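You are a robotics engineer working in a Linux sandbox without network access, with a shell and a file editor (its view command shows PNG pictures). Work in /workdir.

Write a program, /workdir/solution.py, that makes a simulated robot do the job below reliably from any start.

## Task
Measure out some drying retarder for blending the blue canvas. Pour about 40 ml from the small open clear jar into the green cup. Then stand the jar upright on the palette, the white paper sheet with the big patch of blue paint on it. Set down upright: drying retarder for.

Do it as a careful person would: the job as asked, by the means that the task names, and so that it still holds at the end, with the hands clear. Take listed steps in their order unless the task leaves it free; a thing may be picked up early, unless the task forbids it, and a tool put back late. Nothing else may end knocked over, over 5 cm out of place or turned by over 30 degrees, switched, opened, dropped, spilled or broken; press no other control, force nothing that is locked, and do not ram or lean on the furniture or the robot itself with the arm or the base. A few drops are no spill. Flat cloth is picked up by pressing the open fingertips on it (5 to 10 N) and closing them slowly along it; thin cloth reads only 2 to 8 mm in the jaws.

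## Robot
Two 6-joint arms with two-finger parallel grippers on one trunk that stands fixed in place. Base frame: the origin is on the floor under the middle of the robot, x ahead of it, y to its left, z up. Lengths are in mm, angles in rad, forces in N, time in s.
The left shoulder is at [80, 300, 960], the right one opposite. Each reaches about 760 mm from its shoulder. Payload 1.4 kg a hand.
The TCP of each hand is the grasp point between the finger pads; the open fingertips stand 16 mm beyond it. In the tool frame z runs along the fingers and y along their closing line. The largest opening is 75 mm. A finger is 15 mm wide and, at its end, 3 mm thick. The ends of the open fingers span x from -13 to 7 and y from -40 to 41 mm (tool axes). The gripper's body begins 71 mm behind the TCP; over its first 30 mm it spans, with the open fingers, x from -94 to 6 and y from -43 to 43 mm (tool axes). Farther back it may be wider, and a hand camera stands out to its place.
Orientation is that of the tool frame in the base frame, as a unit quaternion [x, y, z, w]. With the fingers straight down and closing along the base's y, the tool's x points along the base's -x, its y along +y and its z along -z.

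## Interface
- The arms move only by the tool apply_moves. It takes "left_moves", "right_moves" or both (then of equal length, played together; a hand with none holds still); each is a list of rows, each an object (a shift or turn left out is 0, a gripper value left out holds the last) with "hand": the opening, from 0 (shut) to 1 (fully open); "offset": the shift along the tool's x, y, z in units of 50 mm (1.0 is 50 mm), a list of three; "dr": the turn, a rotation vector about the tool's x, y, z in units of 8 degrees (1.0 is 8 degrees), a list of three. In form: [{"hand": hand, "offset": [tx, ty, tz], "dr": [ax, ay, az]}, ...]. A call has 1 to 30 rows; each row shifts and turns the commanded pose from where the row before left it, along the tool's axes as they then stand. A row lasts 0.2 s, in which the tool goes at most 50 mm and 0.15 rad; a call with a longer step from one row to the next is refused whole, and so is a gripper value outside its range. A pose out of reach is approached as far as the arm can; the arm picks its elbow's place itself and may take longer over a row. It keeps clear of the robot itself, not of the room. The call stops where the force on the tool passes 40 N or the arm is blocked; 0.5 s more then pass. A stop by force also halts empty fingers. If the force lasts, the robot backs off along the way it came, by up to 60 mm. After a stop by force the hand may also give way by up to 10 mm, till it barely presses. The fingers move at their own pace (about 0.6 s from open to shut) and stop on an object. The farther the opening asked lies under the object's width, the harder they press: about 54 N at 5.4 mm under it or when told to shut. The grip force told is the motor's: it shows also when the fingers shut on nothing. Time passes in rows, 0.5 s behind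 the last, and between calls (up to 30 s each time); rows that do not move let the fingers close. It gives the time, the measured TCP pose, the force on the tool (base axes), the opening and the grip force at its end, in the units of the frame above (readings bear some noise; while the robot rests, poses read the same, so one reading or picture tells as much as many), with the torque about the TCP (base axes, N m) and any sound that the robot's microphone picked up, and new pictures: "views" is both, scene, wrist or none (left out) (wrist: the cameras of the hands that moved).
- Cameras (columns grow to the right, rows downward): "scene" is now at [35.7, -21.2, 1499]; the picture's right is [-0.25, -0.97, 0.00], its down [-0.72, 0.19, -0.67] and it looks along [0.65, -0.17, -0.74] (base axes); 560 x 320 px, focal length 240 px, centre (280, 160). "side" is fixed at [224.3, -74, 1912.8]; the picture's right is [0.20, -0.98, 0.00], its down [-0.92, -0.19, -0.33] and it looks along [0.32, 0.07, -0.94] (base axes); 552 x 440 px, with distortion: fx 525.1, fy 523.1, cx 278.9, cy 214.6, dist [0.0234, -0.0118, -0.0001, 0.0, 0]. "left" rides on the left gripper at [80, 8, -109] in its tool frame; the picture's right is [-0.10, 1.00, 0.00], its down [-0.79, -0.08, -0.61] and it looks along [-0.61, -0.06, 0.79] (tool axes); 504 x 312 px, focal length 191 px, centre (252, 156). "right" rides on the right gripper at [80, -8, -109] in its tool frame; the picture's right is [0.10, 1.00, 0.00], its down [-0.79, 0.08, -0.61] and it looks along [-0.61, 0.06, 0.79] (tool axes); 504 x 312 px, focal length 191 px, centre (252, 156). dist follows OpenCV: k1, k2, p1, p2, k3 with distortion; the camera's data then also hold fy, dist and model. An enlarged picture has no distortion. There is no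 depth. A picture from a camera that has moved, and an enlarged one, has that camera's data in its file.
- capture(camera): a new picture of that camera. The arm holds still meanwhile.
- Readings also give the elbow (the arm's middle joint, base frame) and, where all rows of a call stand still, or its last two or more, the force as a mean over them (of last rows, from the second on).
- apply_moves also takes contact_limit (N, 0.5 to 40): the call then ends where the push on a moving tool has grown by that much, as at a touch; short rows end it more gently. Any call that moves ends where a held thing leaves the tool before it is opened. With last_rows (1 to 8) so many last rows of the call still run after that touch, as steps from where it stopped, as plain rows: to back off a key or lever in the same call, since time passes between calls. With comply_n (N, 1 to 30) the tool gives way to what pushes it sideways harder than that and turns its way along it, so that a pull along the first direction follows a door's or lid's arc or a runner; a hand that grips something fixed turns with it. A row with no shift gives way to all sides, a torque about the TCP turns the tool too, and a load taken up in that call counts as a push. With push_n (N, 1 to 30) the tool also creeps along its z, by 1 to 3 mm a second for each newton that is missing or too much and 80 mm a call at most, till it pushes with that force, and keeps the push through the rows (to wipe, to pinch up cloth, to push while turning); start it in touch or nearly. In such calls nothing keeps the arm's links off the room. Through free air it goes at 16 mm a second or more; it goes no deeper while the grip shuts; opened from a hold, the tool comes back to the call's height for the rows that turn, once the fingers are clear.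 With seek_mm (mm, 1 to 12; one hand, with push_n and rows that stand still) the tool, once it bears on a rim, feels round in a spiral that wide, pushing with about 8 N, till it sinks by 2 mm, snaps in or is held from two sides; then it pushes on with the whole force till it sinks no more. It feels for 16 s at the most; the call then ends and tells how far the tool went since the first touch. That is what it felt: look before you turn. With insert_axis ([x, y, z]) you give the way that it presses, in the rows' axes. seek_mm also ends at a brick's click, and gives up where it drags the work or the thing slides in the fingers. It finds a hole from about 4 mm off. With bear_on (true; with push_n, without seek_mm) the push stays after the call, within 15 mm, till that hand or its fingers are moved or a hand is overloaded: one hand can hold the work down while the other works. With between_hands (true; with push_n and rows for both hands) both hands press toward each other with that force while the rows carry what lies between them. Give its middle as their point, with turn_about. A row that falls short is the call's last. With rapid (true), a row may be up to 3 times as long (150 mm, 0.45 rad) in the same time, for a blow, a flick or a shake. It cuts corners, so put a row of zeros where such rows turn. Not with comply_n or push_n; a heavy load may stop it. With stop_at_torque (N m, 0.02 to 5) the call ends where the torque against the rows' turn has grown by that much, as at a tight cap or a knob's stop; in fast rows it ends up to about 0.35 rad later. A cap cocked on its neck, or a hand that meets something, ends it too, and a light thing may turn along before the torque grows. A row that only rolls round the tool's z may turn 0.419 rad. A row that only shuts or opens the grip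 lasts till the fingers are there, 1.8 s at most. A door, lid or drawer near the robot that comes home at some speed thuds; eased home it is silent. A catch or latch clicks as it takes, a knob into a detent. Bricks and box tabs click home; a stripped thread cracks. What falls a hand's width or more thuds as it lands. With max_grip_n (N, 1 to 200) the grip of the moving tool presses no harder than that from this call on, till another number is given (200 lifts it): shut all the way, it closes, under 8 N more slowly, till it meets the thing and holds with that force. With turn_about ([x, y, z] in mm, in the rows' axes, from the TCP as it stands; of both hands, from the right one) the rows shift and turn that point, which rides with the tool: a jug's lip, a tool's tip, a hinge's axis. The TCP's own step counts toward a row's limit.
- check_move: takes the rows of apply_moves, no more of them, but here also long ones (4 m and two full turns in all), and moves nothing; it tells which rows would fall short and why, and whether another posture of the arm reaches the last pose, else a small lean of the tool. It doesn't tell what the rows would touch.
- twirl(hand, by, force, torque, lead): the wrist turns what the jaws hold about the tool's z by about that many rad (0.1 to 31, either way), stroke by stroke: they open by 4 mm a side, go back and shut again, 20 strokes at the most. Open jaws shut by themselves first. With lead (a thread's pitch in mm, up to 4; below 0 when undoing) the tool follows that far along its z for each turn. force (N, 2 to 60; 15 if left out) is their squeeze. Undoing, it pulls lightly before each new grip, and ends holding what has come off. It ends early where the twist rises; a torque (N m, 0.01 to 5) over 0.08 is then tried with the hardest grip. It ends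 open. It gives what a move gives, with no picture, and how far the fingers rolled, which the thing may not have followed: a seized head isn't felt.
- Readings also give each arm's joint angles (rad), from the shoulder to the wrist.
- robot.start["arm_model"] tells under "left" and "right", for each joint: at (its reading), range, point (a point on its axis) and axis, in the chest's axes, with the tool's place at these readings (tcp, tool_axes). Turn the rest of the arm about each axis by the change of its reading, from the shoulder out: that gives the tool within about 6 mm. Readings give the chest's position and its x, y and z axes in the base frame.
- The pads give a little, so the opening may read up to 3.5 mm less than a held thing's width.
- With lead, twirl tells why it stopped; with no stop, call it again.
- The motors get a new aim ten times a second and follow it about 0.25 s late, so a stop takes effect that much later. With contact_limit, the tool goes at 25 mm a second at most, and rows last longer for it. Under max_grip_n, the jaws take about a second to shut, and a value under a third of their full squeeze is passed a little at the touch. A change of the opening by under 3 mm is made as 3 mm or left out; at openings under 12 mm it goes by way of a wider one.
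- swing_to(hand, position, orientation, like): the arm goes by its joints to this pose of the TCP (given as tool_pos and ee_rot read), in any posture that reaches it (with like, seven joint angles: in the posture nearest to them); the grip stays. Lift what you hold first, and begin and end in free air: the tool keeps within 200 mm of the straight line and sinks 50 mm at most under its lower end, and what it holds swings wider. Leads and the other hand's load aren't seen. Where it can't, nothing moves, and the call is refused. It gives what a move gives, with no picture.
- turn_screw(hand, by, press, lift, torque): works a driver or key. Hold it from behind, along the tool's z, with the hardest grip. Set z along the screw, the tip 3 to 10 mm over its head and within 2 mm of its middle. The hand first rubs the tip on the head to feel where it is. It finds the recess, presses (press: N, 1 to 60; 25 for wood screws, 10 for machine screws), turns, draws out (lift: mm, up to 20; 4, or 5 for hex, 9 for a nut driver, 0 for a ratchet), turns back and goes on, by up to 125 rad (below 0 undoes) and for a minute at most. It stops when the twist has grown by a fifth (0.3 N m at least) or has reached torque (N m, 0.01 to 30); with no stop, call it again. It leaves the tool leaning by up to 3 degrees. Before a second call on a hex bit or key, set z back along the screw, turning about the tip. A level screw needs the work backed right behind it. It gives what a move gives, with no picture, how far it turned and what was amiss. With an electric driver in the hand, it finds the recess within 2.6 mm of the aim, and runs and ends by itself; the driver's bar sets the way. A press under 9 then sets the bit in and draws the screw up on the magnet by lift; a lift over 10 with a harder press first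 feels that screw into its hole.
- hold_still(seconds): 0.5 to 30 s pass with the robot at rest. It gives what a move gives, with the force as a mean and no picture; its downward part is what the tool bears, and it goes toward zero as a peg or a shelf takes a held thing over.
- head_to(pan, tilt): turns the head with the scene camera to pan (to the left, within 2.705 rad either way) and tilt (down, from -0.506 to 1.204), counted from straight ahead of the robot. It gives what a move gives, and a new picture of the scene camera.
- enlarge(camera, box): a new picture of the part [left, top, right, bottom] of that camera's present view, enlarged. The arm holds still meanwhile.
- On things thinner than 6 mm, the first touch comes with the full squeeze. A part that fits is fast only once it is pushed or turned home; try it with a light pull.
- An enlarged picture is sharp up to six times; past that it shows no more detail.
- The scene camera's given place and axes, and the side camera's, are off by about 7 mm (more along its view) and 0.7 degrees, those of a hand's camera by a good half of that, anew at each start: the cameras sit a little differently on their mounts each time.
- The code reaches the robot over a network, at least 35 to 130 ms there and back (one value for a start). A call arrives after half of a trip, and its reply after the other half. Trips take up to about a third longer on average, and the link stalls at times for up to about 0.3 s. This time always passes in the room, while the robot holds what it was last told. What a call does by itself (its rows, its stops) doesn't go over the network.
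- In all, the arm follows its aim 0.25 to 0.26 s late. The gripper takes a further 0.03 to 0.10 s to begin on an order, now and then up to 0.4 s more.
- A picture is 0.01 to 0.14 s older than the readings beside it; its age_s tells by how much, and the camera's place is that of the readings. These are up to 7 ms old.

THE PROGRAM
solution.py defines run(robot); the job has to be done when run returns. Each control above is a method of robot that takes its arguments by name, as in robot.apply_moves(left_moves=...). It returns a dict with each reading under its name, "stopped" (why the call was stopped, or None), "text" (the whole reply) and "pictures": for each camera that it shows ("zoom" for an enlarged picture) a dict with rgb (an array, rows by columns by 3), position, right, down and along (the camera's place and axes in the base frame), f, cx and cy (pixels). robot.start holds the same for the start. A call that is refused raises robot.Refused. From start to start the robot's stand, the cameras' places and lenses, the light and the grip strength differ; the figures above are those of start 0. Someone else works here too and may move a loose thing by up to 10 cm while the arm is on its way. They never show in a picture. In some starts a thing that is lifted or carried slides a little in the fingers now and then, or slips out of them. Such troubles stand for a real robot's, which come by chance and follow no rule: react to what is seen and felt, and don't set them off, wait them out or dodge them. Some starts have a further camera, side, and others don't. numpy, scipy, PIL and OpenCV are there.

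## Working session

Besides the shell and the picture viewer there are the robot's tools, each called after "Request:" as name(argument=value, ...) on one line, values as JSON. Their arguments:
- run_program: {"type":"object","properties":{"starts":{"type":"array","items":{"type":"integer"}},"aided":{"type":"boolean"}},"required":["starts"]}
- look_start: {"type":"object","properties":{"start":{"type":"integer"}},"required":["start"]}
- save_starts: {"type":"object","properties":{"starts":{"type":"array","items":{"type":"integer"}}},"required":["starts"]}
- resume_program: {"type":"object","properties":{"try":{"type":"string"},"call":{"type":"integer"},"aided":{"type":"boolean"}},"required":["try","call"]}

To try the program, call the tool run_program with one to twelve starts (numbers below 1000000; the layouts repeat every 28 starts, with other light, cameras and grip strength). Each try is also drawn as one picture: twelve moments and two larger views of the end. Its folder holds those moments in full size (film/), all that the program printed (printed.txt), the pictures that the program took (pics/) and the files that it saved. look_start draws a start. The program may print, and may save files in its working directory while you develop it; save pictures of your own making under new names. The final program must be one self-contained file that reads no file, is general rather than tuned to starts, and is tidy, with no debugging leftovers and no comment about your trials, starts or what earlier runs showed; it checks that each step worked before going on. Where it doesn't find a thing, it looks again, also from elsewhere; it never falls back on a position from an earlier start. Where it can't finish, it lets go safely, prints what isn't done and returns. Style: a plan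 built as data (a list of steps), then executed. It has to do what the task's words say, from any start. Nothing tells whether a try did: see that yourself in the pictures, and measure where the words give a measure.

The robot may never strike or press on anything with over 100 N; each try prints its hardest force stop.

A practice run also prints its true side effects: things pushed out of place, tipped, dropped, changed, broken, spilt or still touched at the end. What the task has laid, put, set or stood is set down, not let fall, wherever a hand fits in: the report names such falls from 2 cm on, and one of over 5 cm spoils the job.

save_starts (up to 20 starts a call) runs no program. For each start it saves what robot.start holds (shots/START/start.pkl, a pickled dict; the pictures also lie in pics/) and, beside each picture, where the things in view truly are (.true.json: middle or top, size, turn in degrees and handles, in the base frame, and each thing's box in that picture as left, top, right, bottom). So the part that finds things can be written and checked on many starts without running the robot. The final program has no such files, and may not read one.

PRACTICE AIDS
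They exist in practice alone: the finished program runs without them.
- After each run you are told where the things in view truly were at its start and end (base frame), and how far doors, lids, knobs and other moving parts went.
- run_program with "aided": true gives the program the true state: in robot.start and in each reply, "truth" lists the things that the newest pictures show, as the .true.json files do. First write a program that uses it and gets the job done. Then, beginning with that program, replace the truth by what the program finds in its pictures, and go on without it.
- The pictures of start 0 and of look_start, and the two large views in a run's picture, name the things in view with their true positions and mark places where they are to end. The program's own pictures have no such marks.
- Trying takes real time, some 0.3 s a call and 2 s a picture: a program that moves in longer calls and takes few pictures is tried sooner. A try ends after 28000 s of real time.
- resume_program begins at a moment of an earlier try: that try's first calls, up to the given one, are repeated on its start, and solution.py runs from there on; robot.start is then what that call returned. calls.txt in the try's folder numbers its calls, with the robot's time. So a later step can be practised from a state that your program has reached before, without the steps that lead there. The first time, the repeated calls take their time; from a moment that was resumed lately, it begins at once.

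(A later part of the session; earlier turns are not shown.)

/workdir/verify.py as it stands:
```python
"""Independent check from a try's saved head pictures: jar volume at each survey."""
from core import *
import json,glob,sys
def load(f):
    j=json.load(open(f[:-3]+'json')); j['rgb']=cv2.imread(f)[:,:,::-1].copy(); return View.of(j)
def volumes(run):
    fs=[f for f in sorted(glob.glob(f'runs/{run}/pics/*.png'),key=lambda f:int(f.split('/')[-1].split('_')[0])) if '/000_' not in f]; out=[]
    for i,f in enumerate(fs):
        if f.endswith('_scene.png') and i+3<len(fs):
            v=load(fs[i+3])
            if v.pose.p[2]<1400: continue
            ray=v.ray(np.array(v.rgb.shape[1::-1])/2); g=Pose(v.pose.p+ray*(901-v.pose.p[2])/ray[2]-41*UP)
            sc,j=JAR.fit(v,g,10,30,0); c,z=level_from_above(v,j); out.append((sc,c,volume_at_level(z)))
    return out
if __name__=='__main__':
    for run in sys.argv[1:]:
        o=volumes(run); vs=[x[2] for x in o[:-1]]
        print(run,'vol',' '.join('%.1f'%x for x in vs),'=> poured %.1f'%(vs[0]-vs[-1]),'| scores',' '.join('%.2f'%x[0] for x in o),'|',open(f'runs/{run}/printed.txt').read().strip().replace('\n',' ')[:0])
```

Request:
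run_program(starts=[48,49,50,51,52,53,54,55,56,59,62,64], aided=false)

```text
start 48: the program ran to its end; ended at 185 s after 122 calls; force stops 0; side effects: none; picture: runs/020_start48/film.png
truly, at the start (base frame, mm): drying retarder jar middle [493.0, -69.0, 901.0], turned 82.0 degrees; mixing cup middle [530.0, 250.0, 910.0], turned 90.0 degrees; palette sheet middle [595.0, -274.0, 862.0], its own corners [[773.0, -312.0, 860.0], [572.0, -93.0, 860.0], [426.0, -237.0, 896.0], [618.0, -454.0, 860.0]], 100% lying open; blue flat brush middle [440.0, 239.0, 866.0], turned -94.0 degrees; reading glasses middle [473.0, 359.0, 876.0], turned 139.0 degrees; glasses right arm middle [477.0, 371.0, 865.0], turned to 0.0 degrees (shut 0.0, open 87.0); glasses left arm middle [491.0, 371.0, 865.0], turned to -0.0 degrees (shut 0.0, open 77.0); blue flat brush bristles middle [433.0, 134.0, 864.0], turned to 0.3 degrees (shut 0.0, open 55.0); drying retarder jar lid middle [565.0, -469.0, 867.0], turned 90.0 degrees; clear dust cap middle [662.0, -420.0, 876.0], turned 90.0 degrees; rinse water tub middle [645.0, 381.0, 919.0], turned 147.0 degrees; titanium white tube cap middle [725.0, -436.0, 880.0], turned 78.0 degrees; titanium white paint tube middle [707.0, -498.0, 871.0], turned 78.0 degrees
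truly, at the end (base frame, mm): drying retarder jar middle [556.0, -260.0, 901.0], turned 73.0 degrees; mixing cup middle [530.0, 250.0, 910.0], turned 90.0 degrees; palette sheet middle [595.0, -274.0, 862.0], its own corners [[773.0, -313.0, 860.0], [573.0, -93.0, 860.0], [426.0, -237.0, 897.0], [618.0, -454.0, 860.0]], 100% lying open; reading glasses middle [473.0, 359.0, 876.0], turned 139.0 degrees; glasses right arm middle [477.0, 371.0, 865.0], turned to 0.0 degrees (shut 0.0, open 87.0); glasses left arm middle [491.0, 371.0, 865.0], turned to -0.0 degrees (shut 0.0, open 77.0); drying retarder jar lid middle [565.0, -469.0, 867.0], turned 90.0 degrees; blue flat brush middle [440.0, 239.0, 866.0], turned -94.0 degrees; rinse water tub middle [645.0, 381.0, 919.0], turned 147.0 degrees; clear dust cap middle [662.0, -420.0, 876.0], turned 89.0 degrees; blue flat brush bristles middle [433.0, 134.0, 864.0], turned to 0.3 degrees (shut 0.0, open 55.0); titanium white paint tube middle [707.0, -498.0, 871.0], turned 78.0 degrees; titanium white tube cap middle [725.0, -436.0, 880.0], turned 78.0 degrees
truly, parts that move: glasses right arm turns from 0 (shut) to 87 (open) degrees: 0 at the start, 0 to 0 on the way, 0 at the end; glasses left arm turns from 0 (shut) to 77 (open) degrees: -0 at the start, -0 to -0 on the way, -0 at the end; blue flat brush bristles turns from 0 (shut) to 55 (open) degrees: 0.3 at the start, 0.3 to 0.3 on the way, 0.3 at the end; mist bottle button slides from 0 (shut) to 6 (open) mm: -0 at the start, -0 to -0 on the way, -0 at the end
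Done: 44 ml are in the green cup and the jar stands on the palette.

start 49: the program ran to its end; ended at 180 s after 124 calls; force stops 0; side effects: none; picture: runs/020_start49/film.png
truly, at the start (base frame, mm): drying retarder jar middle [493.0, -19.0, 901.0], turned 82.0 degrees; mixing cup middle [530.0, 300.0, 910.0], turned 90.0 degrees; palette sheet middle [595.0, -224.0, 862.0], its own corners [[773.0, -262.0, 860.0], [572.0, -43.0, 860.0], [426.0, -187.0, 896.0], [618.0, -404.0, 860.0]], 100% lying open; blue flat brush middle [440.0, 289.0, 866.0], turned -94.0 degrees; blue flat brush bristles middle [433.0, 184.0, 864.0], turned to 0.3 degrees (shut 0.0, open 55.0); reading glasses middle [473.0, 409.0, 876.0], turned 139.0 degrees; drying retarder jar lid middle [565.0, -419.0, 867.0], turned 90.0 degrees; glasses left arm middle [491.0, 421.0, 865.0], turned to -0.0 degrees (shut 0.0, open 77.0); clear dust cap middle [662.0, -370.0, 876.0], turned 90.0 degrees; titanium white tube cap middle [725.0, -386.0, 880.0], turned 78.0 degrees; titanium white paint tube middle [707.0, -448.0, 871.0], turned 78.0 degrees; rinse water tub middle [645.0, 431.0, 919.0], turned 147.0 degrees
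truly, at the end (base frame, mm): drying retarder jar middle [551.0, -205.0, 901.0], turned 64.0 degrees; mixing cup middle [530.0, 300.0, 910.0], turned 90.0 degrees; palette sheet middle [596.0, -224.0, 862.0], its own corners [[773.0, -262.0, 860.0], [573.0, -43.0, 860.0], [427.0, -187.0, 897.0], [618.0, -404.0, 860.0]], 100% lying open; reading glasses middle [473.0, 409.0, 876.0], turned 139.0 degrees; glasses right arm middle [477.0, 421.0, 865.0], turned to 0.0 degrees (shut 0.0, open 87.0); glasses left arm middle [491.0, 421.0, 865.0], turned to -0.0 degrees (shut 0.0, open 77.0); blue flat brush middle [440.0, 289.0, 866.0], turned -94.0 degrees; drying retarder jar lid middle [565.0, -419.0, 867.0], turned 90.0 degrees; rinse water tub middle [645.0, 431.0, 919.0], turned 147.0 degrees; blue flat brush bristles middle [433.0, 184.0, 864.0], turned to 0.3 degrees (shut 0.0, open 55.0); clear dust cap middle [662.0, -370.0, 876.0], turned 90.0 degrees; titanium white paint tube middle [707.0, -448.0, 871.0], turned 78.0 degrees; titanium white tube cap middle [725.0, -386.0, 880.0], turned 78.0 degrees
truly, parts that move: blue flat brush bristles turns from 0 (shut) to 55 (open) degrees: 0.3 at the start, 0.3 to 0.3 on the way, 0.3 at the end; glasses left arm turns from 0 (shut) to 77 (open) degrees: -0 at the start, -0 to -0 on the way, -0 at the end; glasses right arm turns from 0 (shut) to 87 (open) degrees: 0 at the start, 0 to 0 on the way, 0 at the end; mist bottle button slides from 0 (shut) to 6 (open) mm: -0 at the start, -0 to -0 on the way, -0 at the end
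Done: 40 ml are in the green cup and the jar stands on the palette.

start 50: the program ran to its end; ended at 168 s after 117 calls; force stops 0; side effects: none; picture: runs/020_start50/film.png
truly, at the start (base frame, mm): drying retarder jar middle [493.0, -69.0, 901.0], turned 82.0 degrees; mixing cup middle [530.0, 250.0, 910.0], turned 90.0 degrees; palette sheet middle [595.0, -274.0, 862.0], its own corners [[773.0, -312.0, 860.0], [572.0, -93.0, 860.0], [426.0, -237.0, 896.0], [618.0, -454.0, 860.0]], 100% lying open; blue flat brush middle [440.0, 239.0, 866.0], turned -94.0 degrees; reading glasses middle [473.0, 359.0, 876.0], turned 139.0 degrees; glasses right arm middle [477.0, 371.0, 865.0], turned to 0.0 degrees (shut 0.0, open 87.0); glasses left arm middle [491.0, 371.0, 865.0], turned to -0.0 degrees (shut 0.0, open 77.0); blue flat brush bristles middle [433.0, 134.0, 864.0], turned to 0.3 degrees (shut 0.0, open 55.0); drying retarder jar lid middle [565.0, -469.0, 867.0], turned 90.0 degrees; clear dust cap middle [662.0, -420.0, 876.0], turned 90.0 degrees; titanium white tube cap middle [725.0, -436.0, 880.0], turned 78.0 degrees; rinse water tub middle [645.0, 381.0, 919.0], turned 147.0 degrees; titanium white paint tube middle [707.0, -498.0, 871.0], turned 78.0 degrees
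truly, at the end (base frame, mm): drying retarder jar middle [551.0, -251.0, 901.0], turned 59.0 degrees; mixing cup middle [530.0, 250.0, 910.0], turned 90.0 degrees; palette sheet middle [595.0, -274.0, 862.0], its own corners [[773.0, -312.0, 860.0], [572.0, -93.0, 860.0], [427.0, -237.0, 898.0], [618.0, -454.0, 860.0]], 100% lying open; reading glasses middle [473.0, 359.0, 876.0], turned 139.0 degrees; glasses right arm middle [477.0, 371.0, 865.0], turned to 0.0 degrees (shut 0.0, open 87.0); glasses left arm middle [491.0, 371.0, 865.0], turned to -0.0 degrees (shut 0.0, open 77.0); drying retarder jar lid middle [565.0, -469.0, 867.0], turned 90.0 degrees; blue flat brush middle [440.0, 239.0, 866.0], turned -94.0 degrees; rinse water tub middle [645.0, 381.0, 919.0], turned 147.0 degrees; clear dust cap middle [662.0, -420.0, 876.0], turned 90.0 degrees; blue flat brush bristles middle [433.0, 134.0, 864.0], turned to 0.3 degrees (shut 0.0, open 55.0); titanium white paint tube middle [707.0, -498.0, 871.0], turned 78.0 degrees; titanium white tube cap middle [725.0, -436.0, 880.0], turned 78.0 degrees
truly, parts that move: glasses right arm turns from 0 (shut) to 87 (open) degrees: 0 at the start, 0 to 0 on the way, 0 at the end; glasses left arm turns from 0 (shut) to 77 (open) degrees: -0 at the start, -0 to -0 on the way, -0 at the end; blue flat brush bristles turns from 0 (shut) to 55 (open) degrees: 0.3 at the start, 0.3 to 0.3 on the way, 0.3 at the end; mist bottle button slides from 0 (shut) to 6 (open) mm: -0 at the start, -0 to -0 on the way, -0 at the end
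Done: 40 ml are in the green cup and the jar stands on the palette.

start 51: the program ran to its end; ended at 182 s after 118 calls; force stops 0; side effects: none; picture: runs/020_start51/film.png
truly, at the start (base frame, mm): drying retarder jar middle [493.0, -19.0, 901.0], turned 82.0 degrees; mixing cup middle [530.0, 300.0, 910.0], turned 90.0 degrees; palette sheet middle [595.0, -224.0, 862.0], its own corners [[773.0, -262.0, 860.0], [572.0, -43.0, 860.0], [426.0, -187.0, 896.0], [618.0, -404.0, 860.0]], 100% lying open; blue flat brush middle [440.0, 289.0, 866.0], turned -94.0 degrees; blue flat brush bristles middle [433.0, 184.0, 864.0], turned to 0.3 degrees (shut 0.0, open 55.0); reading glasses middle [473.0, 409.0, 876.0], turned 139.0 degrees; drying retarder jar lid middle [565.0, -419.0, 867.0], turned 90.0 degrees; glasses right arm middle [477.0, 421.0, 865.0], turned to 0.0 degrees (shut 0.0, open 87.0); glasses left arm middle [491.0, 421.0, 865.0], turned to -0.0 degrees (shut 0.0, open 77.0); clear dust cap middle [662.0, -370.0, 876.0], turned 90.0 degrees; titanium white tube cap middle [725.0, -386.0, 880.0], turned 78.0 degrees; titanium white paint tube middle [707.0, -448.0, 871.0], turned 78.0 degrees; rinse water tub middle [645.0, 431.0, 919.0], turned 147.0 degrees
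truly, at the end (base frame, mm): drying retarder jar middle [557.0, -213.0, 901.0], turned 60.0 degrees; mixing cup middle [530.0, 300.0, 910.0], turned 90.0 degrees; palette sheet middle [595.0, -224.0, 862.0], its own corners [[773.0, -262.0, 860.0], [572.0, -43.0, 860.0], [426.0, -187.0, 897.0], [618.0, -404.0, 860.0]], 100% lying open; reading glasses middle [473.0, 409.0, 876.0], turned 139.0 degrees; glasses right arm middle [477.0, 421.0, 865.0], turned to 0.0 degrees (shut 0.0, open 87.0); glasses left arm middle [491.0, 421.0, 865.0], turned to -0.0 degrees (shut 0.0, open 77.0); blue flat brush middle [440.0, 289.0, 866.0], turned -94.0 degrees; drying retarder jar lid middle [565.0, -419.0, 867.0], turned 90.0 degrees; rinse water tub middle [645.0, 431.0, 919.0], turned 147.0 degrees; blue flat brush bristles middle [433.0, 184.0, 864.0], turned to 0.3 degrees (shut 0.0, open 55.0); clear dust cap middle [662.0, -370.0, 876.0], turned 90.0 degrees; titanium white paint tube middle [707.0, -448.0, 871.0], turned 78.0 degrees; titanium white tube cap middle [725.0, -386.0, 880.0], turned 78.0 degrees
truly, parts that move: blue flat brush bristles turns from 0 (shut) to 55 (open) degrees: 0.3 at the start, 0.3 to 0.3 on the way, 0.3 at the end; glasses right arm turns from 0 (shut) to 87 (open) degrees: 0 at the start, 0 to 0 on the way, 0 at the end; glasses left arm turns from 0 (shut) to 77 (open) degrees: -0 at the start, -0 to -0 on the way, -0 at the end; mist bottle button slides from 0 (shut) to 6 (open) mm: -0 at the start, -0 to -0 on the way, -0 at the end
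Done: 39 ml are in the green cup and the jar stands on the palette.

start 52: the program ran to its end; ended at 170 s after 117 calls; force stops 0; side effects: none; picture: runs/020_start52/film.png
truly, at the start (base frame, mm): drying retarder jar middle [493.0, -69.0, 901.0], turned 82.0 degrees; mixing cup middle [530.0, 250.0, 910.0], turned 90.0 degrees; palette sheet middle [595.0, -274.0, 862.0], its own corners [[773.0, -312.0, 860.0], [572.0, -93.0, 860.0], [426.0, -237.0, 896.0], [618.0, -454.0, 860.0]], 100% lying open; blue flat brush middle [440.0, 239.0, 866.0], turned -94.0 degrees; reading glasses middle [473.0, 359.0, 876.0], turned 139.0 degrees; glasses right arm middle [477.0, 371.0, 865.0], turned to 0.0 degrees (shut 0.0, open 87.0); glasses left arm middle [491.0, 371.0, 865.0], turned to -0.0 degrees (shut 0.0, open 77.0); blue flat brush bristles middle [433.0, 134.0, 864.0], turned to 0.3 degrees (shut 0.0, open 55.0); drying retarder jar lid middle [565.0, -469.0, 867.0], turned 90.0 degrees; clear dust cap middle [662.0, -420.0, 876.0], turned 90.0 degrees; rinse water tub middle [645.0, 381.0, 919.0], turned 147.0 degrees; titanium white tube cap middle [725.0, -436.0, 880.0], turned 78.0 degrees; titanium white paint tube middle [707.0, -498.0, 871.0], turned 78.0 degrees
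truly, at the end (base frame, mm): drying retarder jar middle [553.0, -258.0, 901.0], turned 61.0 degrees; mixing cup middle [530.0, 250.0, 910.0], turned 90.0 degrees; palette sheet middle [595.0, -274.0, 862.0], its own corners [[773.0, -312.0, 860.0], [572.0, -93.0, 860.0], [426.0, -237.0, 897.0], [618.0, -454.0, 860.0]], 100% lying open; reading glasses middle [473.0, 359.0, 876.0], turned 139.0 degrees; glasses right arm middle [477.0, 371.0, 865.0], turned to 0.0 degrees (shut 0.0, open 87.0); glasses left arm middle [491.0, 371.0, 865.0], turned to -0.0 degrees (shut 0.0, open 77.0); drying retarder jar lid middle [565.0, -469.0, 867.0], turned 90.0 degrees; blue flat brush middle [440.0, 239.0, 866.0], turned -94.0 degrees; rinse water tub middle [645.0, 381.0, 919.0], turned 147.0 degrees; clear dust cap middle [662.0, -420.0, 876.0], turned 89.0 degrees; blue flat brush bristles middle [433.0, 134.0, 864.0], turned to 0.3 degrees (shut 0.0, open 55.0); titanium white paint tube middle [707.0, -498.0, 871.0], turned 78.0 degrees; titanium white tube cap middle [725.0, -436.0, 880.0], turned 78.0 degrees
truly, parts that move: glasses right arm turns from 0 (shut) to 87 (open) degrees: 0 at the start, 0 to 0 on the way, 0 at the end; glasses left arm turns from 0 (shut) to 77 (open) degrees: -0 at the start, -0 to -0 on the way, -0 at the end; blue flat brush bristles turns from 0 (shut) to 55 (open) degrees: 0.3 at the start, 0.3 to 0.3 on the way, 0.3 at the end; mist bottle button slides from 0 (shut) to 6 (open) mm: -0 at the start, -0 to -0 on the way, -0 at the end
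Done: 40 ml are in the green cup and the jar stands on the palette.

start 53: the program ran to its end; ended at 181 s after 119 calls; force stops 0; side effects: none; picture: runs/020_start53/film.png
truly, at the start (base frame, mm): drying retarder jar middle [493.0, -19.0, 901.0], turned 82.0 degrees; mixing cup middle [530.0, 300.0, 910.0], turned 90.0 degrees; palette sheet middle [595.0, -224.0, 862.0], its own corners [[773.0, -262.0, 860.0], [572.0, -43.0, 860.0], [426.0, -187.0, 896.0], [618.0, -404.0, 860.0]], 100% lying open; blue flat brush middle [440.0, 289.0, 866.0], turned -94.0 degrees; blue flat brush bristles middle [433.0, 184.0, 864.0], turned to 0.3 degrees (shut 0.0, open 55.0); reading glasses middle [473.0, 409.0, 876.0], turned 139.0 degrees; drying retarder jar lid middle [565.0, -419.0, 867.0], turned 90.0 degrees; glasses right arm middle [477.0, 421.0, 865.0], turned to 0.0 degrees (shut 0.0, open 87.0); glasses left arm middle [491.0, 421.0, 865.0], turned to -0.0 degrees (shut 0.0, open 77.0); clear dust cap middle [662.0, -370.0, 876.0], turned 90.0 degrees; titanium white tube cap middle [725.0, -386.0, 880.0], turned 78.0 degrees; titanium white paint tube middle [707.0, -448.0, 871.0], turned 78.0 degrees; rinse water tub middle [645.0, 431.0, 919.0], turned 147.0 degrees
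truly, at the end (base frame, mm): drying retarder jar middle [560.0, -209.0, 901.0], turned 61.0 degrees; mixing cup middle [530.0, 300.0, 910.0], turned 90.0 degrees; palette sheet middle [595.0, -224.0, 862.0], its own corners [[773.0, -262.0, 860.0], [572.0, -43.0, 860.0], [426.0, -187.0, 897.0], [618.0, -404.0, 860.0]], 100% lying open; reading glasses middle [473.0, 409.0, 876.0], turned 139.0 degrees; glasses right arm middle [477.0, 421.0, 865.0], turned to 0.0 degrees (shut 0.0, open 87.0); glasses left arm middle [491.0, 421.0, 865.0], turned to -0.0 degrees (shut 0.0, open 77.0); blue flat brush middle [440.0, 289.0, 866.0], turned -94.0 degrees; drying retarder jar lid middle [565.0, -419.0, 867.0], turned 90.0 degrees; rinse water tub middle [645.0, 431.0, 919.0], turned 147.0 degrees; blue flat brush bristles middle [433.0, 184.0, 864.0], turned to 0.3 degrees (shut 0.0, open 55.0); clear dust cap middle [662.0, -370.0, 876.0], turned 90.0 degrees; titanium white paint tube middle [707.0, -448.0, 871.0], turned 78.0 degrees; titanium white tube cap middle [725.0, -386.0, 880.0], turned 78.0 degrees
truly, parts that move: blue flat brush bristles turns from 0 (shut) to 55 (open) degrees: 0.3 at the start, 0.3 to 0.3 on the way, 0.3 at the end; glasses right arm turns from 0 (shut) to 87 (open) degrees: 0 at the start, 0 to 0 on the way, 0 at the end; glasses left arm turns from 0 (shut) to 77 (open) degrees: -0 at the start, -0 to -0 on the way, -0 at the end; mist bottle button slides from 0 (shut) to 6 (open) mm: -0 at the start, -0 to -0 on the way, -0 at the end
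Done: 40 ml are in the green cup and the jar stands on the palette.

start 54: the program ran to its end; ended at 183 s after 120 calls; force stops 0; side effects: none; picture: runs/020_start54/film.png
truly, at the start (base frame, mm): drying retarder jar middle [493.0, -69.0, 901.0], turned 82.0 degrees; mixing cup middle [530.0, 250.0, 910.0], turned 90.0 degrees; palette sheet middle [595.0, -274.0, 862.0], its own corners [[773.0, -312.0, 860.0], [572.0, -93.0, 860.0], [426.0, -237.0, 896.0], [618.0, -454.0, 860.0]], 100% lying open; blue flat brush middle [440.0, 239.0, 866.0], turned -94.0 degrees; reading glasses middle [473.0, 359.0, 876.0], turned 139.0 degrees; glasses right arm middle [477.0, 371.0, 865.0], turned to 0.0 degrees (shut 0.0, open 87.0); glasses left arm middle [491.0, 371.0, 865.0], turned to -0.0 degrees (shut 0.0, open 77.0); blue flat brush bristles middle [433.0, 134.0, 864.0], turned to 0.3 degrees (shut 0.0, open 55.0); drying retarder jar lid middle [565.0, -469.0, 867.0], turned 90.0 degrees; clear dust cap middle [662.0, -420.0, 876.0], turned 90.0 degrees; rinse water tub middle [645.0, 381.0, 919.0], turned 147.0 degrees; titanium white tube cap middle [725.0, -436.0, 880.0], turned 78.0 degrees; titanium white paint tube middle [707.0, -498.0, 871.0], turned 78.0 degrees
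truly, at the end (base frame, mm): drying retarder jar middle [555.0, -260.0, 901.0], turned 70.0 degrees; mixing cup middle [530.0, 250.0, 910.0], turned 90.0 degrees; palette sheet middle [595.0, -274.0, 862.0], its own corners [[773.0, -312.0, 860.0], [573.0, -93.0, 860.0], [427.0, -237.0, 897.0], [618.0, -454.0, 860.0]], 100% lying open; reading glasses middle [473.0, 359.0, 876.0], turned 139.0 degrees; glasses right arm middle [477.0, 371.0, 865.0], turned to 0.0 degrees (shut 0.0, open 87.0); glasses left arm middle [491.0, 371.0, 865.0], turned to -0.0 degrees (shut 0.0, open 77.0); drying retarder jar lid middle [565.0, -469.0, 867.0], turned 90.0 degrees; blue flat brush middle [440.0, 239.0, 866.0], turned -94.0 degrees; rinse water tub middle [645.0, 381.0, 919.0], turned 147.0 degrees; clear dust cap middle [662.0, -420.0, 876.0], turned 89.0 degrees; blue flat brush bristles middle [433.0, 134.0, 864.0], turned to 0.3 degrees (shut 0.0, open 55.0); titanium white paint tube middle [707.0, -498.0, 871.0], turned 78.0 degrees; titanium white tube cap middle [725.0, -436.0, 880.0], turned 78.0 degrees
truly, parts that move: glasses right arm turns from 0 (shut) to 87 (open) degrees: 0 at the start, 0 to 0 on the way, 0 at the end; glasses left arm turns from 0 (shut) to 77 (open) degrees: -0 at the start, -0 to -0 on the way, -0 at the end; blue flat brush bristles turns from 0 (shut) to 55 (open) degrees: 0.3 at the start, 0.3 to 0.3 on the way, 0.3 at the end; mist bottle button slides from 0 (shut) to 6 (open) mm: -0 at the start, -0 to -0 on the way, -0 at the end
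Done: 43 ml are in the green cup and the jar stands on the palette.

start 55: the program ran to its end; ended at 184 s after 122 calls; force stops 0; side effects: none; picture: runs/020_start55/film.png
truly, at the start (base frame, mm): drying retarder jar middle [493.0, -69.0, 901.0], turned 82.0 degrees; mixing cup middle [530.0, 250.0, 910.0], turned 90.0 degrees; palette sheet middle [595.0, -274.0, 862.0], its own corners [[773.0, -312.0, 860.0], [572.0, -93.0, 860.0], [426.0, -237.0, 896.0], [618.0, -454.0, 860.0]], 100% lying open; blue flat brush middle [440.0, 239.0, 866.0], turned -94.0 degrees; reading glasses middle [473.0, 359.0, 876.0], turned 139.0 degrees; glasses right arm middle [477.0, 371.0, 865.0], turned to 0.0 degrees (shut 0.0, open 87.0); glasses left arm middle [491.0, 371.0, 865.0], turned to -0.0 degrees (shut 0.0, open 77.0); blue flat brush bristles middle [433.0, 134.0, 864.0], turned to 0.3 degrees (shut 0.0, open 55.0); drying retarder jar lid middle [565.0, -469.0, 867.0], turned 90.0 degrees; clear dust cap middle [662.0, -420.0, 876.0], turned 90.0 degrees; rinse water tub middle [645.0, 381.0, 919.0], turned 147.0 degrees; titanium white tube cap middle [725.0, -436.0, 880.0], turned 78.0 degrees; titanium white paint tube middle [707.0, -498.0, 871.0], turned 78.0 degrees
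truly, at the end (base frame, mm): drying retarder jar middle [555.0, -260.0, 901.0], turned 74.0 degrees; mixing cup middle [530.0, 250.0, 910.0], turned 90.0 degrees; palette sheet middle [596.0, -274.0, 862.0], its own corners [[773.0, -312.0, 860.0], [572.0, -93.0, 860.0], [426.0, -237.0, 897.0], [618.0, -454.0, 860.0]], 100% lying open; reading glasses middle [473.0, 359.0, 876.0], turned 139.0 degrees; glasses right arm middle [477.0, 371.0, 865.0], turned to 0.0 degrees (shut 0.0, open 87.0); glasses left arm middle [491.0, 371.0, 865.0], turned to -0.0 degrees (shut 0.0, open 77.0); drying retarder jar lid middle [565.0, -469.0, 867.0], turned 90.0 degrees; blue flat brush middle [440.0, 239.0, 866.0], turned -94.0 degrees; rinse water tub middle [645.0, 381.0, 919.0], turned 147.0 degrees; clear dust cap middle [662.0, -420.0, 876.0], turned 90.0 degrees; blue flat brush bristles middle [433.0, 134.0, 864.0], turned to 0.3 degrees (shut 0.0, open 55.0); titanium white paint tube middle [707.0, -498.0, 871.0], turned 78.0 degrees; titanium white tube cap middle [725.0, -436.0, 880.0], turned 78.0 degrees
truly, parts that move: glasses right arm turns from 0 (shut) to 87 (open) degrees: 0 at the start, 0 to 0 on the way, 0 at the end; glasses left arm turns from 0 (shut) to 77 (open) degrees: -0 at the start, -0 to -0 on the way, -0 at the end; blue flat brush bristles turns from 0 (shut) to 55 (open) degrees: 0.3 at the start, 0.3 to 0.3 on the way, 0.3 at the end; mist bottle button slides from 0 (shut) to 6 (open) mm: -0 at the start, -0 to -0 on the way, -0 at the end
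Done: 38 ml are in the green cup and the jar stands on the palette.

start 56: the program ran to its end; ended at 179 s after 126 calls; force stops 0; side effects: none; picture: runs/020_start56/film.png
truly, at the start (base frame, mm): drying retarder jar middle [543.0, -119.0, 901.0], turned 82.0 degrees; mixing cup middle [580.0, 200.0, 910.0], turned 90.0 degrees; palette sheet middle [645.0, -324.0, 862.0], its own corners [[823.0, -362.0, 860.0], [622.0, -143.0, 860.0], [476.0, -287.0, 896.0], [668.0, -504.0, 860.0]], 100% lying open; reading glasses middle [523.0, 309.0, 876.0], turned 139.0 degrees; glasses right arm middle [527.0, 321.0, 865.0], turned to 0.0 degrees (shut 0.0, open 87.0); glasses left arm middle [541.0, 321.0, 865.0], turned to -0.0 degrees (shut 0.0, open 77.0); blue flat brush middle [490.0, 189.0, 866.0], turned -94.0 degrees; blue flat brush bristles middle [483.0, 84.0, 864.0], turned to 0.3 degrees (shut 0.0, open 55.0); rinse water tub middle [695.0, 331.0, 919.0], turned 147.0 degrees; drying retarder jar lid middle [615.0, -519.0, 867.0], turned 90.0 degrees; clear dust cap middle [712.0, -470.0, 876.0], turned 90.0 degrees; titanium white tube cap middle [775.0, -486.0, 880.0], turned 78.0 degrees; titanium white paint tube middle [757.0, -548.0, 871.0], turned 78.0 degrees; mist bottle middle [836.0, 242.0, 897.0], turned -20.0 degrees; mist bottle pump head middle [836.0, 242.0, 907.0], turned -20.0 degrees; mist bottle button middle [836.0, 242.0, 957.0], slid to -0.0 (shut 0.0, open 6.0)
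truly, at the end (base frame, mm): drying retarder jar middle [601.0, -304.0, 901.0], turned 59.0 degrees; mixing cup middle [580.0, 200.0, 910.0], turned 90.0 degrees; palette sheet middle [645.0, -324.0, 862.0], its own corners [[823.0, -362.0, 860.0], [622.0, -143.0, 860.0], [477.0, -287.0, 897.0], [668.0, -504.0, 860.0]], 100% lying open; reading glasses middle [523.0, 309.0, 876.0], turned 139.0 degrees; glasses right arm middle [527.0, 321.0, 865.0], turned to 0.0 degrees (shut 0.0, open 87.0); glasses left arm middle [541.0, 321.0, 865.0], turned to -0.0 degrees (shut 0.0, open 77.0); drying retarder jar lid middle [615.0, -519.0, 867.0], turned 90.0 degrees; blue flat brush middle [490.0, 189.0, 866.0], turned -94.0 degrees; clear dust cap middle [712.0, -470.0, 876.0], turned 90.0 degrees; rinse water tub middle [695.0, 331.0, 919.0], turned 147.0 degrees; blue flat brush bristles middle [483.0, 84.0, 864.0], turned to 0.3 degrees (shut 0.0, open 55.0)
truly, parts that move: glasses right arm turns from 0 (shut) to 87 (open) degrees: 0 at the start, 0 to 0 on the way, 0 at the end; glasses left arm turns from 0 (shut) to 77 (open) degrees: -0 at the start, -0 to -0 on the way, -0 at the end; blue flat brush bristles turns from 0 (shut) to 55 (open) degrees: 0.3 at the start, 0.3 to 0.3 on the way, 0.3 at the end; mist bottle button slides from 0 (shut) to 6 (open) mm: -0 at the start, -0 to -0 on the way, -0 at the end
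Done: 40 ml are in the green cup and the jar stands on the palette.

start 59: the program ran to its end; ended at 296 s after 228 calls; force stops 0; side effects: retarder is still touched; picture: runs/020_start59/film.png
truly, at the start (base frame, mm): drying retarder jar middle [543.0, -119.0, 901.0], turned 82.0 degrees; mixing cup middle [580.0, 200.0, 910.0], turned 90.0 degrees; palette sheet middle [645.0, -324.0, 862.0], its own corners [[823.0, -362.0, 860.0], [622.0, -143.0, 860.0], [476.0, -287.0, 896.0], [668.0, -504.0, 860.0]], 100% lying open; reading glasses middle [523.0, 309.0, 876.0], turned 139.0 degrees; glasses right arm middle [527.0, 321.0, 865.0], turned to 0.0 degrees (shut 0.0, open 87.0); glasses left arm middle [541.0, 321.0, 865.0], turned to -0.0 degrees (shut 0.0, open 77.0); blue flat brush middle [490.0, 189.0, 866.0], turned -94.0 degrees; blue flat brush bristles middle [483.0, 84.0, 864.0], turned to 0.3 degrees (shut 0.0, open 55.0); rinse water tub middle [695.0, 331.0, 919.0], turned 147.0 degrees; drying retarder jar lid middle [615.0, -519.0, 867.0], turned 90.0 degrees; clear dust cap middle [712.0, -470.0, 876.0], turned 90.0 degrees; titanium white tube cap middle [775.0, -486.0, 880.0], turned 78.0 degrees; titanium white paint tube middle [757.0, -548.0, 871.0], turned 78.0 degrees; mist bottle middle [836.0, 242.0, 897.0], turned -20.0 degrees; mist bottle pump head middle [836.0, 242.0, 907.0], turned -20.0 degrees; mist bottle button middle [836.0, 242.0, 957.0], slid to -0.0 (shut 0.0, open 6.0)
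truly, at the end (base frame, mm): drying retarder jar middle [523.0, -101.0, 958.0], turned 94.0 degrees; mixing cup middle [580.0, 200.0, 910.0], turned 90.0 degrees; palette sheet middle [645.0, -324.0, 862.0], its own corners [[823.0, -362.0, 860.0], [622.0, -143.0, 860.0], [476.0, -287.0, 896.0], [668.0, -504.0, 860.0]], 100% lying open; blue flat brush bristles middle [483.0, 84.0, 864.0], turned to 0.3 degrees (shut 0.0, open 55.0); blue flat brush middle [490.0, 189.0, 866.0], turned -94.0 degrees; blue canvas middle [828.0, -100.0, 878.0], turned 131.0 degrees; drying retarder jar lid middle [615.0, -519.0, 867.0], turned 90.0 degrees; clear dust cap middle [712.0, -470.0, 876.0], turned 90.0 degrees; reading glasses middle [523.0, 309.0, 876.0], turned 139.0 degrees; glasses right arm middle [527.0, 321.0, 865.0], turned to 0.0 degrees (shut 0.0, open 87.0); glasses left arm middle [541.0, 321.0, 865.0], turned to -0.0 degrees (shut 0.0, open 77.0)
truly, parts that move: glasses right arm turns from 0 (shut) to 87 (open) degrees: 0 at the start, 0 to 0 on the way, 0 at the end; glasses left arm turns from 0 (shut) to 77 (open) degrees: -0 at the start, -0 to -0 on the way, -0 at the end; blue flat brush bristles turns from 0 (shut) to 55 (open) degrees: 0.3 at the start, 0.3 to 0.3 on the way, 0.3 at the end; mist bottle button slides from 0 (shut) to 6 (open) mm: -0 at the start, -0 to -0 on the way, -0 at the end
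Setback: the jar has slid too far in the fingers.
Setback: the jar has slid down to its neck.
Setback: the jar slipped out of the fingers.
Setback: the left hand ended 53 mm off its goal.
Setback: the left hand ended 49 mm off its goal.
Setback: the left hand ended 47 mm off its goal.
Setback: the left hand ended 46 mm off its goal.
Setback: the left hand ended 42 mm off its goal.
Setback: the left hand ended 37 mm off its goal.
Setback: the left hand ended 35 mm off its goal.
Setback: the left hand ended 34 mm off its goal.
Setback: the left hand ended 32 mm off its goal.
Setback: the left hand ended 31 mm off its goal.
Setback: the left hand ended 30 mm off its goal.
Setback: the left hand ended 29 mm off its goal.
Setback: the left hand ended 29 mm off its goal.
Stopped, as there were too many setbacks. Not done: stand the jar on the palette.

start 62: the program ran to its end; ended at 214 s after 152 calls; force stops 0; side effects: none; picture: runs/020_start62/film.png
truly, at the start (base frame, mm): drying retarder jar middle [543.0, -119.0, 901.0], turned 82.0 degrees; mixing cup middle [580.0, 200.0, 910.0], turned 90.0 degrees; palette sheet middle [645.0, -324.0, 862.0], its own corners [[823.0, -362.0, 860.0], [622.0, -143.0, 860.0], [476.0, -287.0, 896.0], [668.0, -504.0, 860.0]], 100% lying open; reading glasses middle [523.0, 309.0, 876.0], turned 139.0 degrees; glasses right arm middle [527.0, 321.0, 865.0], turned to 0.0 degrees (shut 0.0, open 87.0); glasses left arm middle [541.0, 321.0, 865.0], turned to -0.0 degrees (shut 0.0, open 77.0); blue flat brush middle [490.0, 189.0, 866.0], turned -94.0 degrees; blue flat brush bristles middle [483.0, 84.0, 864.0], turned to 0.3 degrees (shut 0.0, open 55.0); rinse water tub middle [695.0, 331.0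, 919.0], turned 147.0 degrees; drying retarder jar lid middle [615.0, -519.0, 867.0], turned 90.0 degrees; clear dust cap middle [712.0, -470.0, 876.0], turned 90.0 degrees; titanium white tube cap middle [775.0, -486.0, 880.0], turned 78.0 degrees; titanium white paint tube middle [757.0, -548.0, 871.0], turned 78.0 degrees; mist bottle middle [836.0, 242.0, 897.0], turned -20.0 degrees; mist bottle pump head middle [836.0, 242.0, 907.0], turned -20.0 degrees; mist bottle button middle [836.0, 242.0, 957.0], slid to -0.0 (shut 0.0, open 6.0)
truly, at the end (base frame, mm): drying retarder jar middle [605.0, -309.0, 901.0], turned 73.0 degrees; mixing cup middle [580.0, 200.0, 910.0], turned 90.0 degrees; palette sheet middle [646.0, -325.0, 862.0], its own corners [[823.0, -363.0, 860.0], [622.0, -145.0, 860.0], [477.0, -289.0, 897.0], [669.0, -506.0, 860.0]], 100% lying open; reading glasses middle [523.0, 309.0, 876.0], turned 139.0 degrees; glasses right arm middle [527.0, 321.0, 865.0], turned to 0.0 degrees (shut 0.0, open 87.0); glasses left arm middle [541.0, 321.0, 865.0], turned to -0.0 degrees (shut 0.0, open 77.0); drying retarder jar lid middle [615.0, -519.0, 867.0], turned 90.0 degrees; blue flat brush middle [490.0, 189.0, 866.0], turned -94.0 degrees; rinse water tub middle [695.0, 331.0, 919.0], turned 147.0 degrees; clear dust cap middle [713.0, -471.0, 876.0], turned 90.0 degrees; blue flat brush bristles middle [483.0, 84.0, 864.0], turned to 0.3 degrees (shut 0.0, open 55.0)
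truly, parts that move: glasses right arm turns from 0 (shut) to 87 (open) degrees: 0 at the start, 0 to 0 on the way, 0 at the end; glasses left arm turns from 0 (shut) to 77 (open) degrees: -0 at the start, -0 to -0 on the way, -0 at the end; blue flat brush bristles turns from 0 (shut) to 55 (open) degrees: 0.3 at the start, 0.3 to 0.3 on the way, 0.3 at the end; mist bottle button slides from 0 (shut) to 6 (open) mm: -0 at the start, -0 to -0 on the way, -0 at the end
Setback: the jar has slid down to its neck.
Setback: the jar slipped out of the fingers.
Done: 42 ml are in the green cup and the jar stands on the palette.

start 64: the program ran to its end; ended at 174 s after 122 calls; force stops 0; side effects: none; picture: runs/020_start64/film.png
truly, at the start (base frame, mm): drying retarder jar middle [443.0, -19.0, 901.0], turned 82.0 degrees; mixing cup middle [480.0, 300.0, 910.0], turned 90.0 degrees; palette sheet middle [545.0, -224.0, 862.0], its own corners [[723.0, -262.0, 860.0], [522.0, -43.0, 860.0], [376.0, -187.0, 896.0], [568.0, -404.0, 860.0]], 100% lying open; blue flat brush middle [390.0, 289.0, 866.0], turned -94.0 degrees; blue flat brush bristles middle [383.0, 184.0, 864.0], turned to 0.3 degrees (shut 0.0, open 55.0); reading glasses middle [423.0, 409.0, 876.0], turned 139.0 degrees; drying retarder jar lid middle [515.0, -419.0, 867.0], turned 90.0 degrees; glasses right arm middle [427.0, 421.0, 865.0], turned to 0.0 degrees (shut 0.0, open 87.0); glasses left arm middle [441.0, 421.0, 865.0], turned to -0.0 degrees (shut 0.0, open 77.0); clear dust cap middle [612.0, -370.0, 876.0], turned 90.0 degrees; titanium white tube cap middle [675.0, -386.0, 880.0], turned 78.0 degrees; titanium white paint tube middle [657.0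, -448.0, 871.0], turned 78.0 degrees; rinse water tub middle [595.0, 431.0, 919.0], turned 147.0 degrees; mist bottle middle [736.0, 342.0, 897.0], turned -20.0 degrees; mist bottle pump head middle [736.0, 342.0, 907.0], turned -20.0 degrees; mist bottle button middle [736.0, 342.0, 957.0], slid to -0.0 (shut 0.0, open 6.0)
truly, at the end (base frame, mm): drying retarder jar middle [501.0, -208.0, 901.0], turned 52.0 degrees; mixing cup middle [480.0, 300.0, 910.0], turned 90.0 degrees; palette sheet middle [546.0, -224.0, 862.0], its own corners [[723.0, -262.0, 860.0], [523.0, -43.0, 860.0], [377.0, -187.0, 898.0], [568.0, -404.0, 860.0]], 100% lying open; reading glasses middle [423.0, 409.0, 876.0], turned 139.0 degrees; glasses right arm middle [427.0, 421.0, 865.0], turned to 0.0 degrees (shut 0.0, open 87.0); glasses left arm middle [441.0, 421.0, 865.0], turned to -0.0 degrees (shut 0.0, open 77.0); drying retarder jar lid middle [515.0, -419.0, 867.0], turned 90.0 degrees; blue flat brush middle [390.0, 289.0, 866.0], turned -94.0 degrees; rinse water tub middle [595.0, 431.0, 919.0], turned 147.0 degrees; blue flat brush bristles middle [383.0, 184.0, 864.0], turned to 0.3 degrees (shut 0.0, open 55.0); clear dust cap middle [612.0, -370.0, 876.0], turned 89.0 degrees; titanium white paint tube middle [657.0, -448.0, 871.0], turned 78.0 degrees; titanium white tube cap middle [675.0, -386.0, 880.0], turned 78.0 degrees; mist bottle button middle [736.0, 342.0, 957.0], slid to -0.0 (shut 0.0, open 6.0); mist bottle pump head middle [736.0, 342.0, 907.0], turned -20.0 degrees
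truly, parts that move: blue flat brush bristles turns from 0 (shut) to 55 (open) degrees: 0.3 at the start, 0.3 to 0.3 on the way, 0.3 at the end; glasses right arm turns from 0 (shut) to 87 (open) degrees: 0 at the start, 0 to 0 on the way, 0 at the end; glasses left arm turns from 0 (shut) to 77 (open) degrees: -0 at the start, -0 to -0 on the way, -0 at the end; mist bottle button slides from 0 (shut) to 6 (open) mm: -0 at the start, -0 to -0 on the way, -0 at the end
Done: 40 ml are in the green cup and the jar stands on the palette.
```

View /workdir/runs/020_start59/film.png

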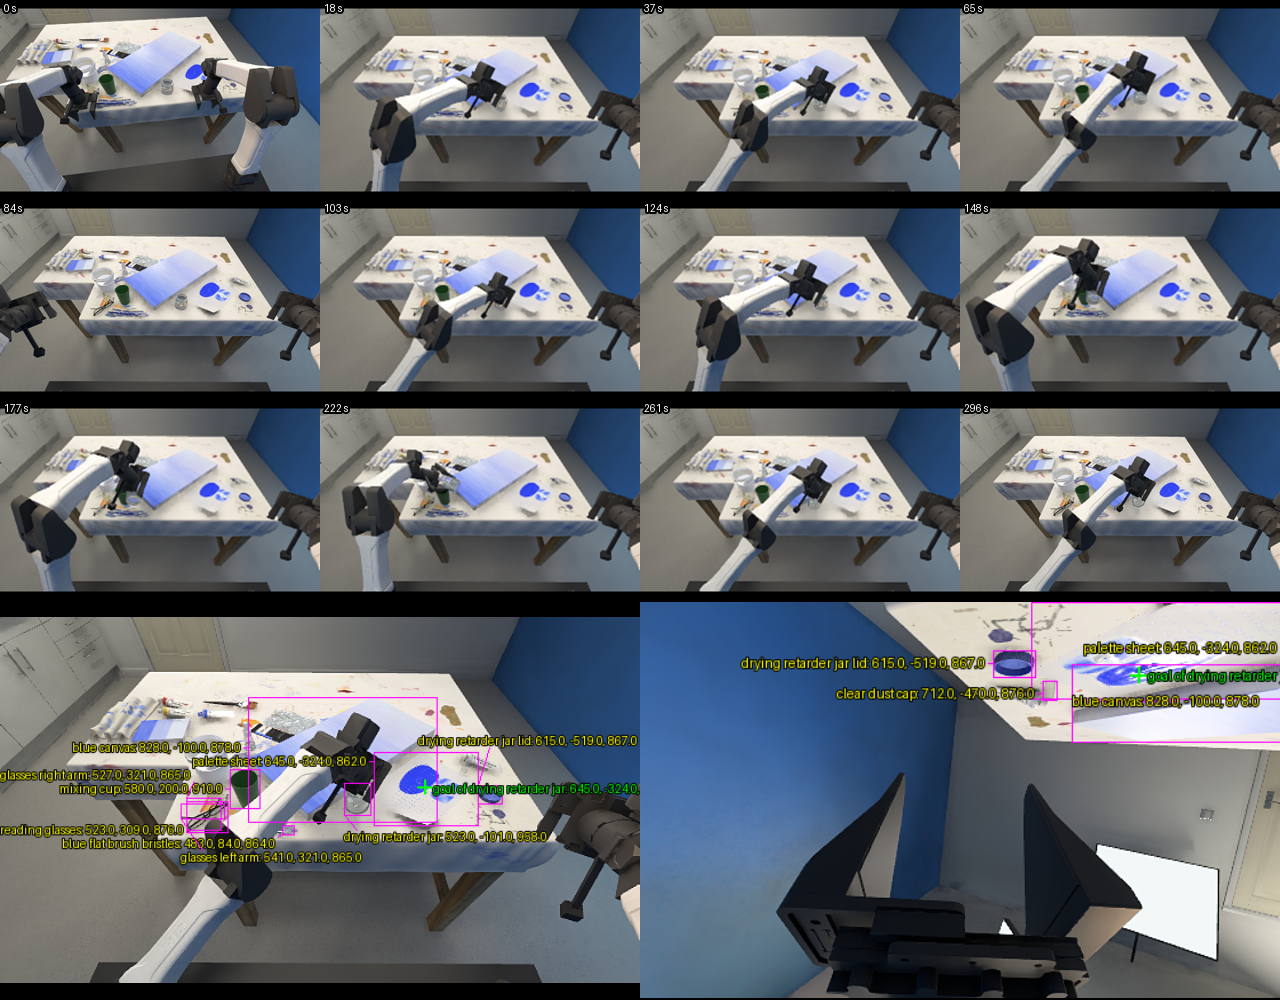

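```bash
cd /workdir && ls runs/020_start59 runs/020_start59/pics | head -150 | tr '\n' ' '; echo; cut -c1-200 runs/020_start59/calls.txt | sed -n 1,175p
```

```text
runs/020_start59: calls.txt film film.png pics printed.txt solution.py  runs/020_start59/pics: 000_left.json 000_left.png 000_right.json 000_right.png 000_scene.json 000_scene.png 000_side.json 000_side.png 001_zoom.json 001_zoom.png 004_zoom.json 004_zoom.png 008_scene.json 008_scene.png 009_zoom.json 009_zoom.png 010_zoom.json 010_zoom.png 011_zoom.json 011_zoom.png 014_zoom.json 014_zoom.png 016_zoom.json 016_zoom.png 022_zoom.json 022_zoom.png 025_zoom.json 025_zoom.png 028_zoom.json 028_zoom.png 033_zoom.json 033_zoom.png 036_zoom.json 036_zoom.png 037_zoom.json 037_zoom.png 042_zoom.json 042_zoom.png 047_zoom.json 047_zoom.png 048_zoom.json 048_zoom.png 054_zoom.json 054_zoom.png 067_scene.json 067_scene.png 068_zoom.json 068_zoom.png 069_zoom.json 069_zoom.png 070_zoom.json 070_zoom.png 074_zoom.json 074_zoom.png 077_zoom.json 077_zoom.png 081_zoom.json 081_zoom.png 083_zoom.json 083_zoom.png 085_zoom.json 085_zoom.png 088_zoom.json 088_zoom.png 096_scene.json 096_scene.png 097_zoom.json 097_zoom.png 098_zoom.json 098_zoom.png 099_zoom.json 099_zoom.png 102_zoom.json 102_zoom.png 104_zoom.json 104_zoom.png 108_zoom.json 108_zoom.png 110_zoom.json 110_zoom.png 112_zoom.json 112_zoom.png 114_zoom.json 114_zoom.png 119_zoom.json 119_zoom.png 123_zoom.json 123_zoom.png 129_zoom.json 129_zoom.png 133_zoom.json 133_zoom.png 134_zoom.json 134_zoom.png 137_zoom.json 137_zoom.png 142_zoom.json 142_zoom.png 148_zoom.json 148_zoom.png 154_zoom.json 154_zoom.png 155_zoom.json 155_zoom.png 158_zoom.json 158_zoom.png 163_zoom.json 163_zoom.png 169_zoom.json 169_zoom.png 173_zoom.json 173_zoom.png 174_zoom.json 174_zoom.png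 179_zoom.json 179_zoom.png 184_zoom.json 184_zoom.png 190_zoom.json 190_zoom.png 
1 0.1 s enlarge
2 1.5 s apply_moves
3 4.5 s apply_moves
4 4.5 s enlarge
5 6.0 s apply_moves
6 9.0 s apply_moves
7 10.1 s head_to
8 10.2 s enlarge
9 10.5 s enlarge
10 11.5 s enlarge
11 17.9 s apply_moves
12 18.0 s enlarge
13 21.7 s apply_moves
14 21.8 s enlarge
15 24.6 s apply_moves
16 25.3 s apply_moves
17 26.1 s apply_moves
18 26.9 s apply_moves
19 26.9 s enlarge
20 28.3 s apply_moves
21 29.1 s apply_moves
22 29.1 s enlarge
23 30.4 s apply_moves
24 30.4 s enlarge
25 31.5 s apply_moves
26 32.2 s apply_moves
27 33.0 s apply_moves
28 34.5 s apply_moves
29 34.5 s enlarge
30 36.9 s apply_moves
31 37.0 s enlarge
32 37.3 s enlarge
33 43.5 s apply_moves
34 46.6 s apply_moves
35 47.5 s apply_moves
36 47.5 s enlarge
37 50.1 s apply_moves
38 51.0 s apply_moves
39 52.6 s apply_moves
40 52.7 s enlarge
41 53.0 s enlarge
42 59.7 s apply_moves
43 64.7 s apply_moves
44 65.5 s apply_moves
45 65.5 s enlarge
46 67.8 s apply_moves
47 68.6 s apply_moves
48 69.5 s apply_moves
49 70.4 s apply_moves
50 73.4 s apply_moves
51 74.5 s apply_moves
52 75.5 s apply_moves
53 77.9 s apply_moves
54 78.7 s apply_moves
55 83.0 s apply_moves
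56 84.1 s head_to
57 84.2 s enlarge
58 84.4 s enlarge
59 85.2 s enlarge
60 91.6 s apply_moves
61 92.3 s apply_moves
62 92.4 s enlarge
63 95.0 s apply_moves
64 95.7 s apply_moves
65 95.8 s enlarge
66 98.1 s apply_moves
67 98.9 s apply_moves
68 98.9 s enlarge
69 100.2 s apply_moves
70 100.2 s enlarge
71 101.6 s apply_moves
72 101.7 s enlarge
73 103.4 s apply_moves
74 103.5 s enlarge
75 105.3 s apply_moves
76 107.2 s apply_moves
77 108.2 s apply_moves
78 110.6 s apply_moves
79 111.3 s apply_moves
80 115.7 s apply_moves
81 116.8 s head_to
82 116.8 s enlarge
83 117.1 s enlarge
84 117.8 s enlarge
85 124.3 s apply_moves
86 124.3 s enlarge
87 127.3 s apply_moves
88 127.3 s enlarge
89 130.1 s apply_moves
90 130.8 s apply_moves
91 130.9 s enlarge
92 132.2 s apply_moves
93 132.3 s enlarge
94 133.6 s apply_moves
95 133.6 s enlarge
96 135.3 s apply_moves
97 135.4 s enlarge
98 137.2 s apply_moves
99 138.2 s apply_moves
100 139.1 s apply_moves
101 139.2 s enlarge
102 141.2 s apply_moves
103 144.3 s apply_moves
104 145.1 s apply_moves
105 145.2 s enlarge
106 147.6 s apply_moves
107 148.4 s apply_moves
108 149.2 s apply_moves
109 150.8 s apply_moves
110 150.8 s enlarge
111 154.4 s apply_moves
112 157.2 s apply_moves
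113 157.2 s enlarge
114 157.5 s enlarge
115 158.5 s apply_moves
116 161.8 s apply_moves
117 161.9 s enlarge
118 163.5 s apply_moves
119 164.3 s apply_moves
120 167.8 s apply_moves
121 167.9 s enlarge
122 172.7 s apply_moves
123 176.1 s apply_moves
124 176.9 s apply_moves
125 178.5 s apply_moves
126 178.5 s enlarge
127 182.3 s apply_moves
128 183.1 s apply_moves
129 183.8 s apply_moves
130 187.0 s apply_moves
131 187.1 s enlarge
132 187.5 s enlarge
133 188.8 s apply_moves
134 191.8 s apply_moves
135 191.8 s enlarge
136 193.8 s apply_moves
137 194.6 s apply_moves
138 198.1 s apply_moves
139 198.2 s enlarge
140 203.3 s apply_moves
141 206.7 s apply_moves
142 207.5 s apply_moves
143 209.1 s apply_moves
144 209.1 s enlarge
145 212.9 s apply_moves
146 213.7 s apply_moves
147 217.0 s apply_moves
148 217.1 s enlarge
149 217.5 s enlarge
150 218.8 s apply_moves
151 219.6 s apply_moves
152 222.0 s apply_moves
153 222.0 s enlarge
154 224.0 s apply_moves
155 224.8 s apply_moves
156 225.5 s apply_moves
157 229.1 s apply_moves
158 229.2 s enlarge
159 234.3 s apply_moves
160 237.7 s apply_moves
161 238.6 s apply_moves
162 240.1 s apply_moves
163 240.2 s enlarge
164 242.7 s apply_moves
165 246.5 s apply_moves
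166 247.5 s apply_moves
167 248.3 s apply_moves
168 249.2 s apply_moves
169 250.0 s apply_moves
170 250.8 s apply_moves
171 251.6 s apply_moves
172 252.4 s apply_moves
173 253.2 s apply_moves
174 253.9 s apply_moves
175 254.7 s apply_moves
```

```bash
cd /workdir && python3 verify.py $(cd runs; ls -d 020_*)
```

```text
020_start48 vol 87.5 42.6 => poured 44.9 | scores 0.44 0.46 0.54 | 
020_start49 vol 84.9 45.5 => poured 39.3 | scores 0.46 0.43 0.53 | 
020_start50 vol 93.1 51.1 => poured 42.0 | scores 0.42 0.45 0.53 | 
020_start51 vol 86.2 47.5 => poured 38.7 | scores 0.44 0.44 0.52 | 
020_start52 vol 96.3 55.7 => poured 40.6 | scores 0.42 0.42 0.49 | 
020_start53 vol 88.1 48.5 => poured 39.7 | scores 0.42 0.43 0.52 | 
020_start54 vol 85.5 41.3 => poured 44.2 | scores 0.44 0.44 0.52 | 
020_start55 vol 78.3 38.3 => poured 40.0 | scores 0.42 0.42 0.53 | 
020_start56 vol 92.4 52.4 => poured 40.0 | scores 0.49 0.48 0.52 | 
020_start59 vol 94.7 94.7 => poured 0.0 | scores 0.47 0.47 0.47 | 
020_start62 vol 107.5 63.2 62.6 => poured 44.9 | scores 0.49 0.50 0.50 0.53 | 
020_start64 vol 108.8 67.8 => poured 41.0 | scores 0.46 0.47 0.54 | 
```

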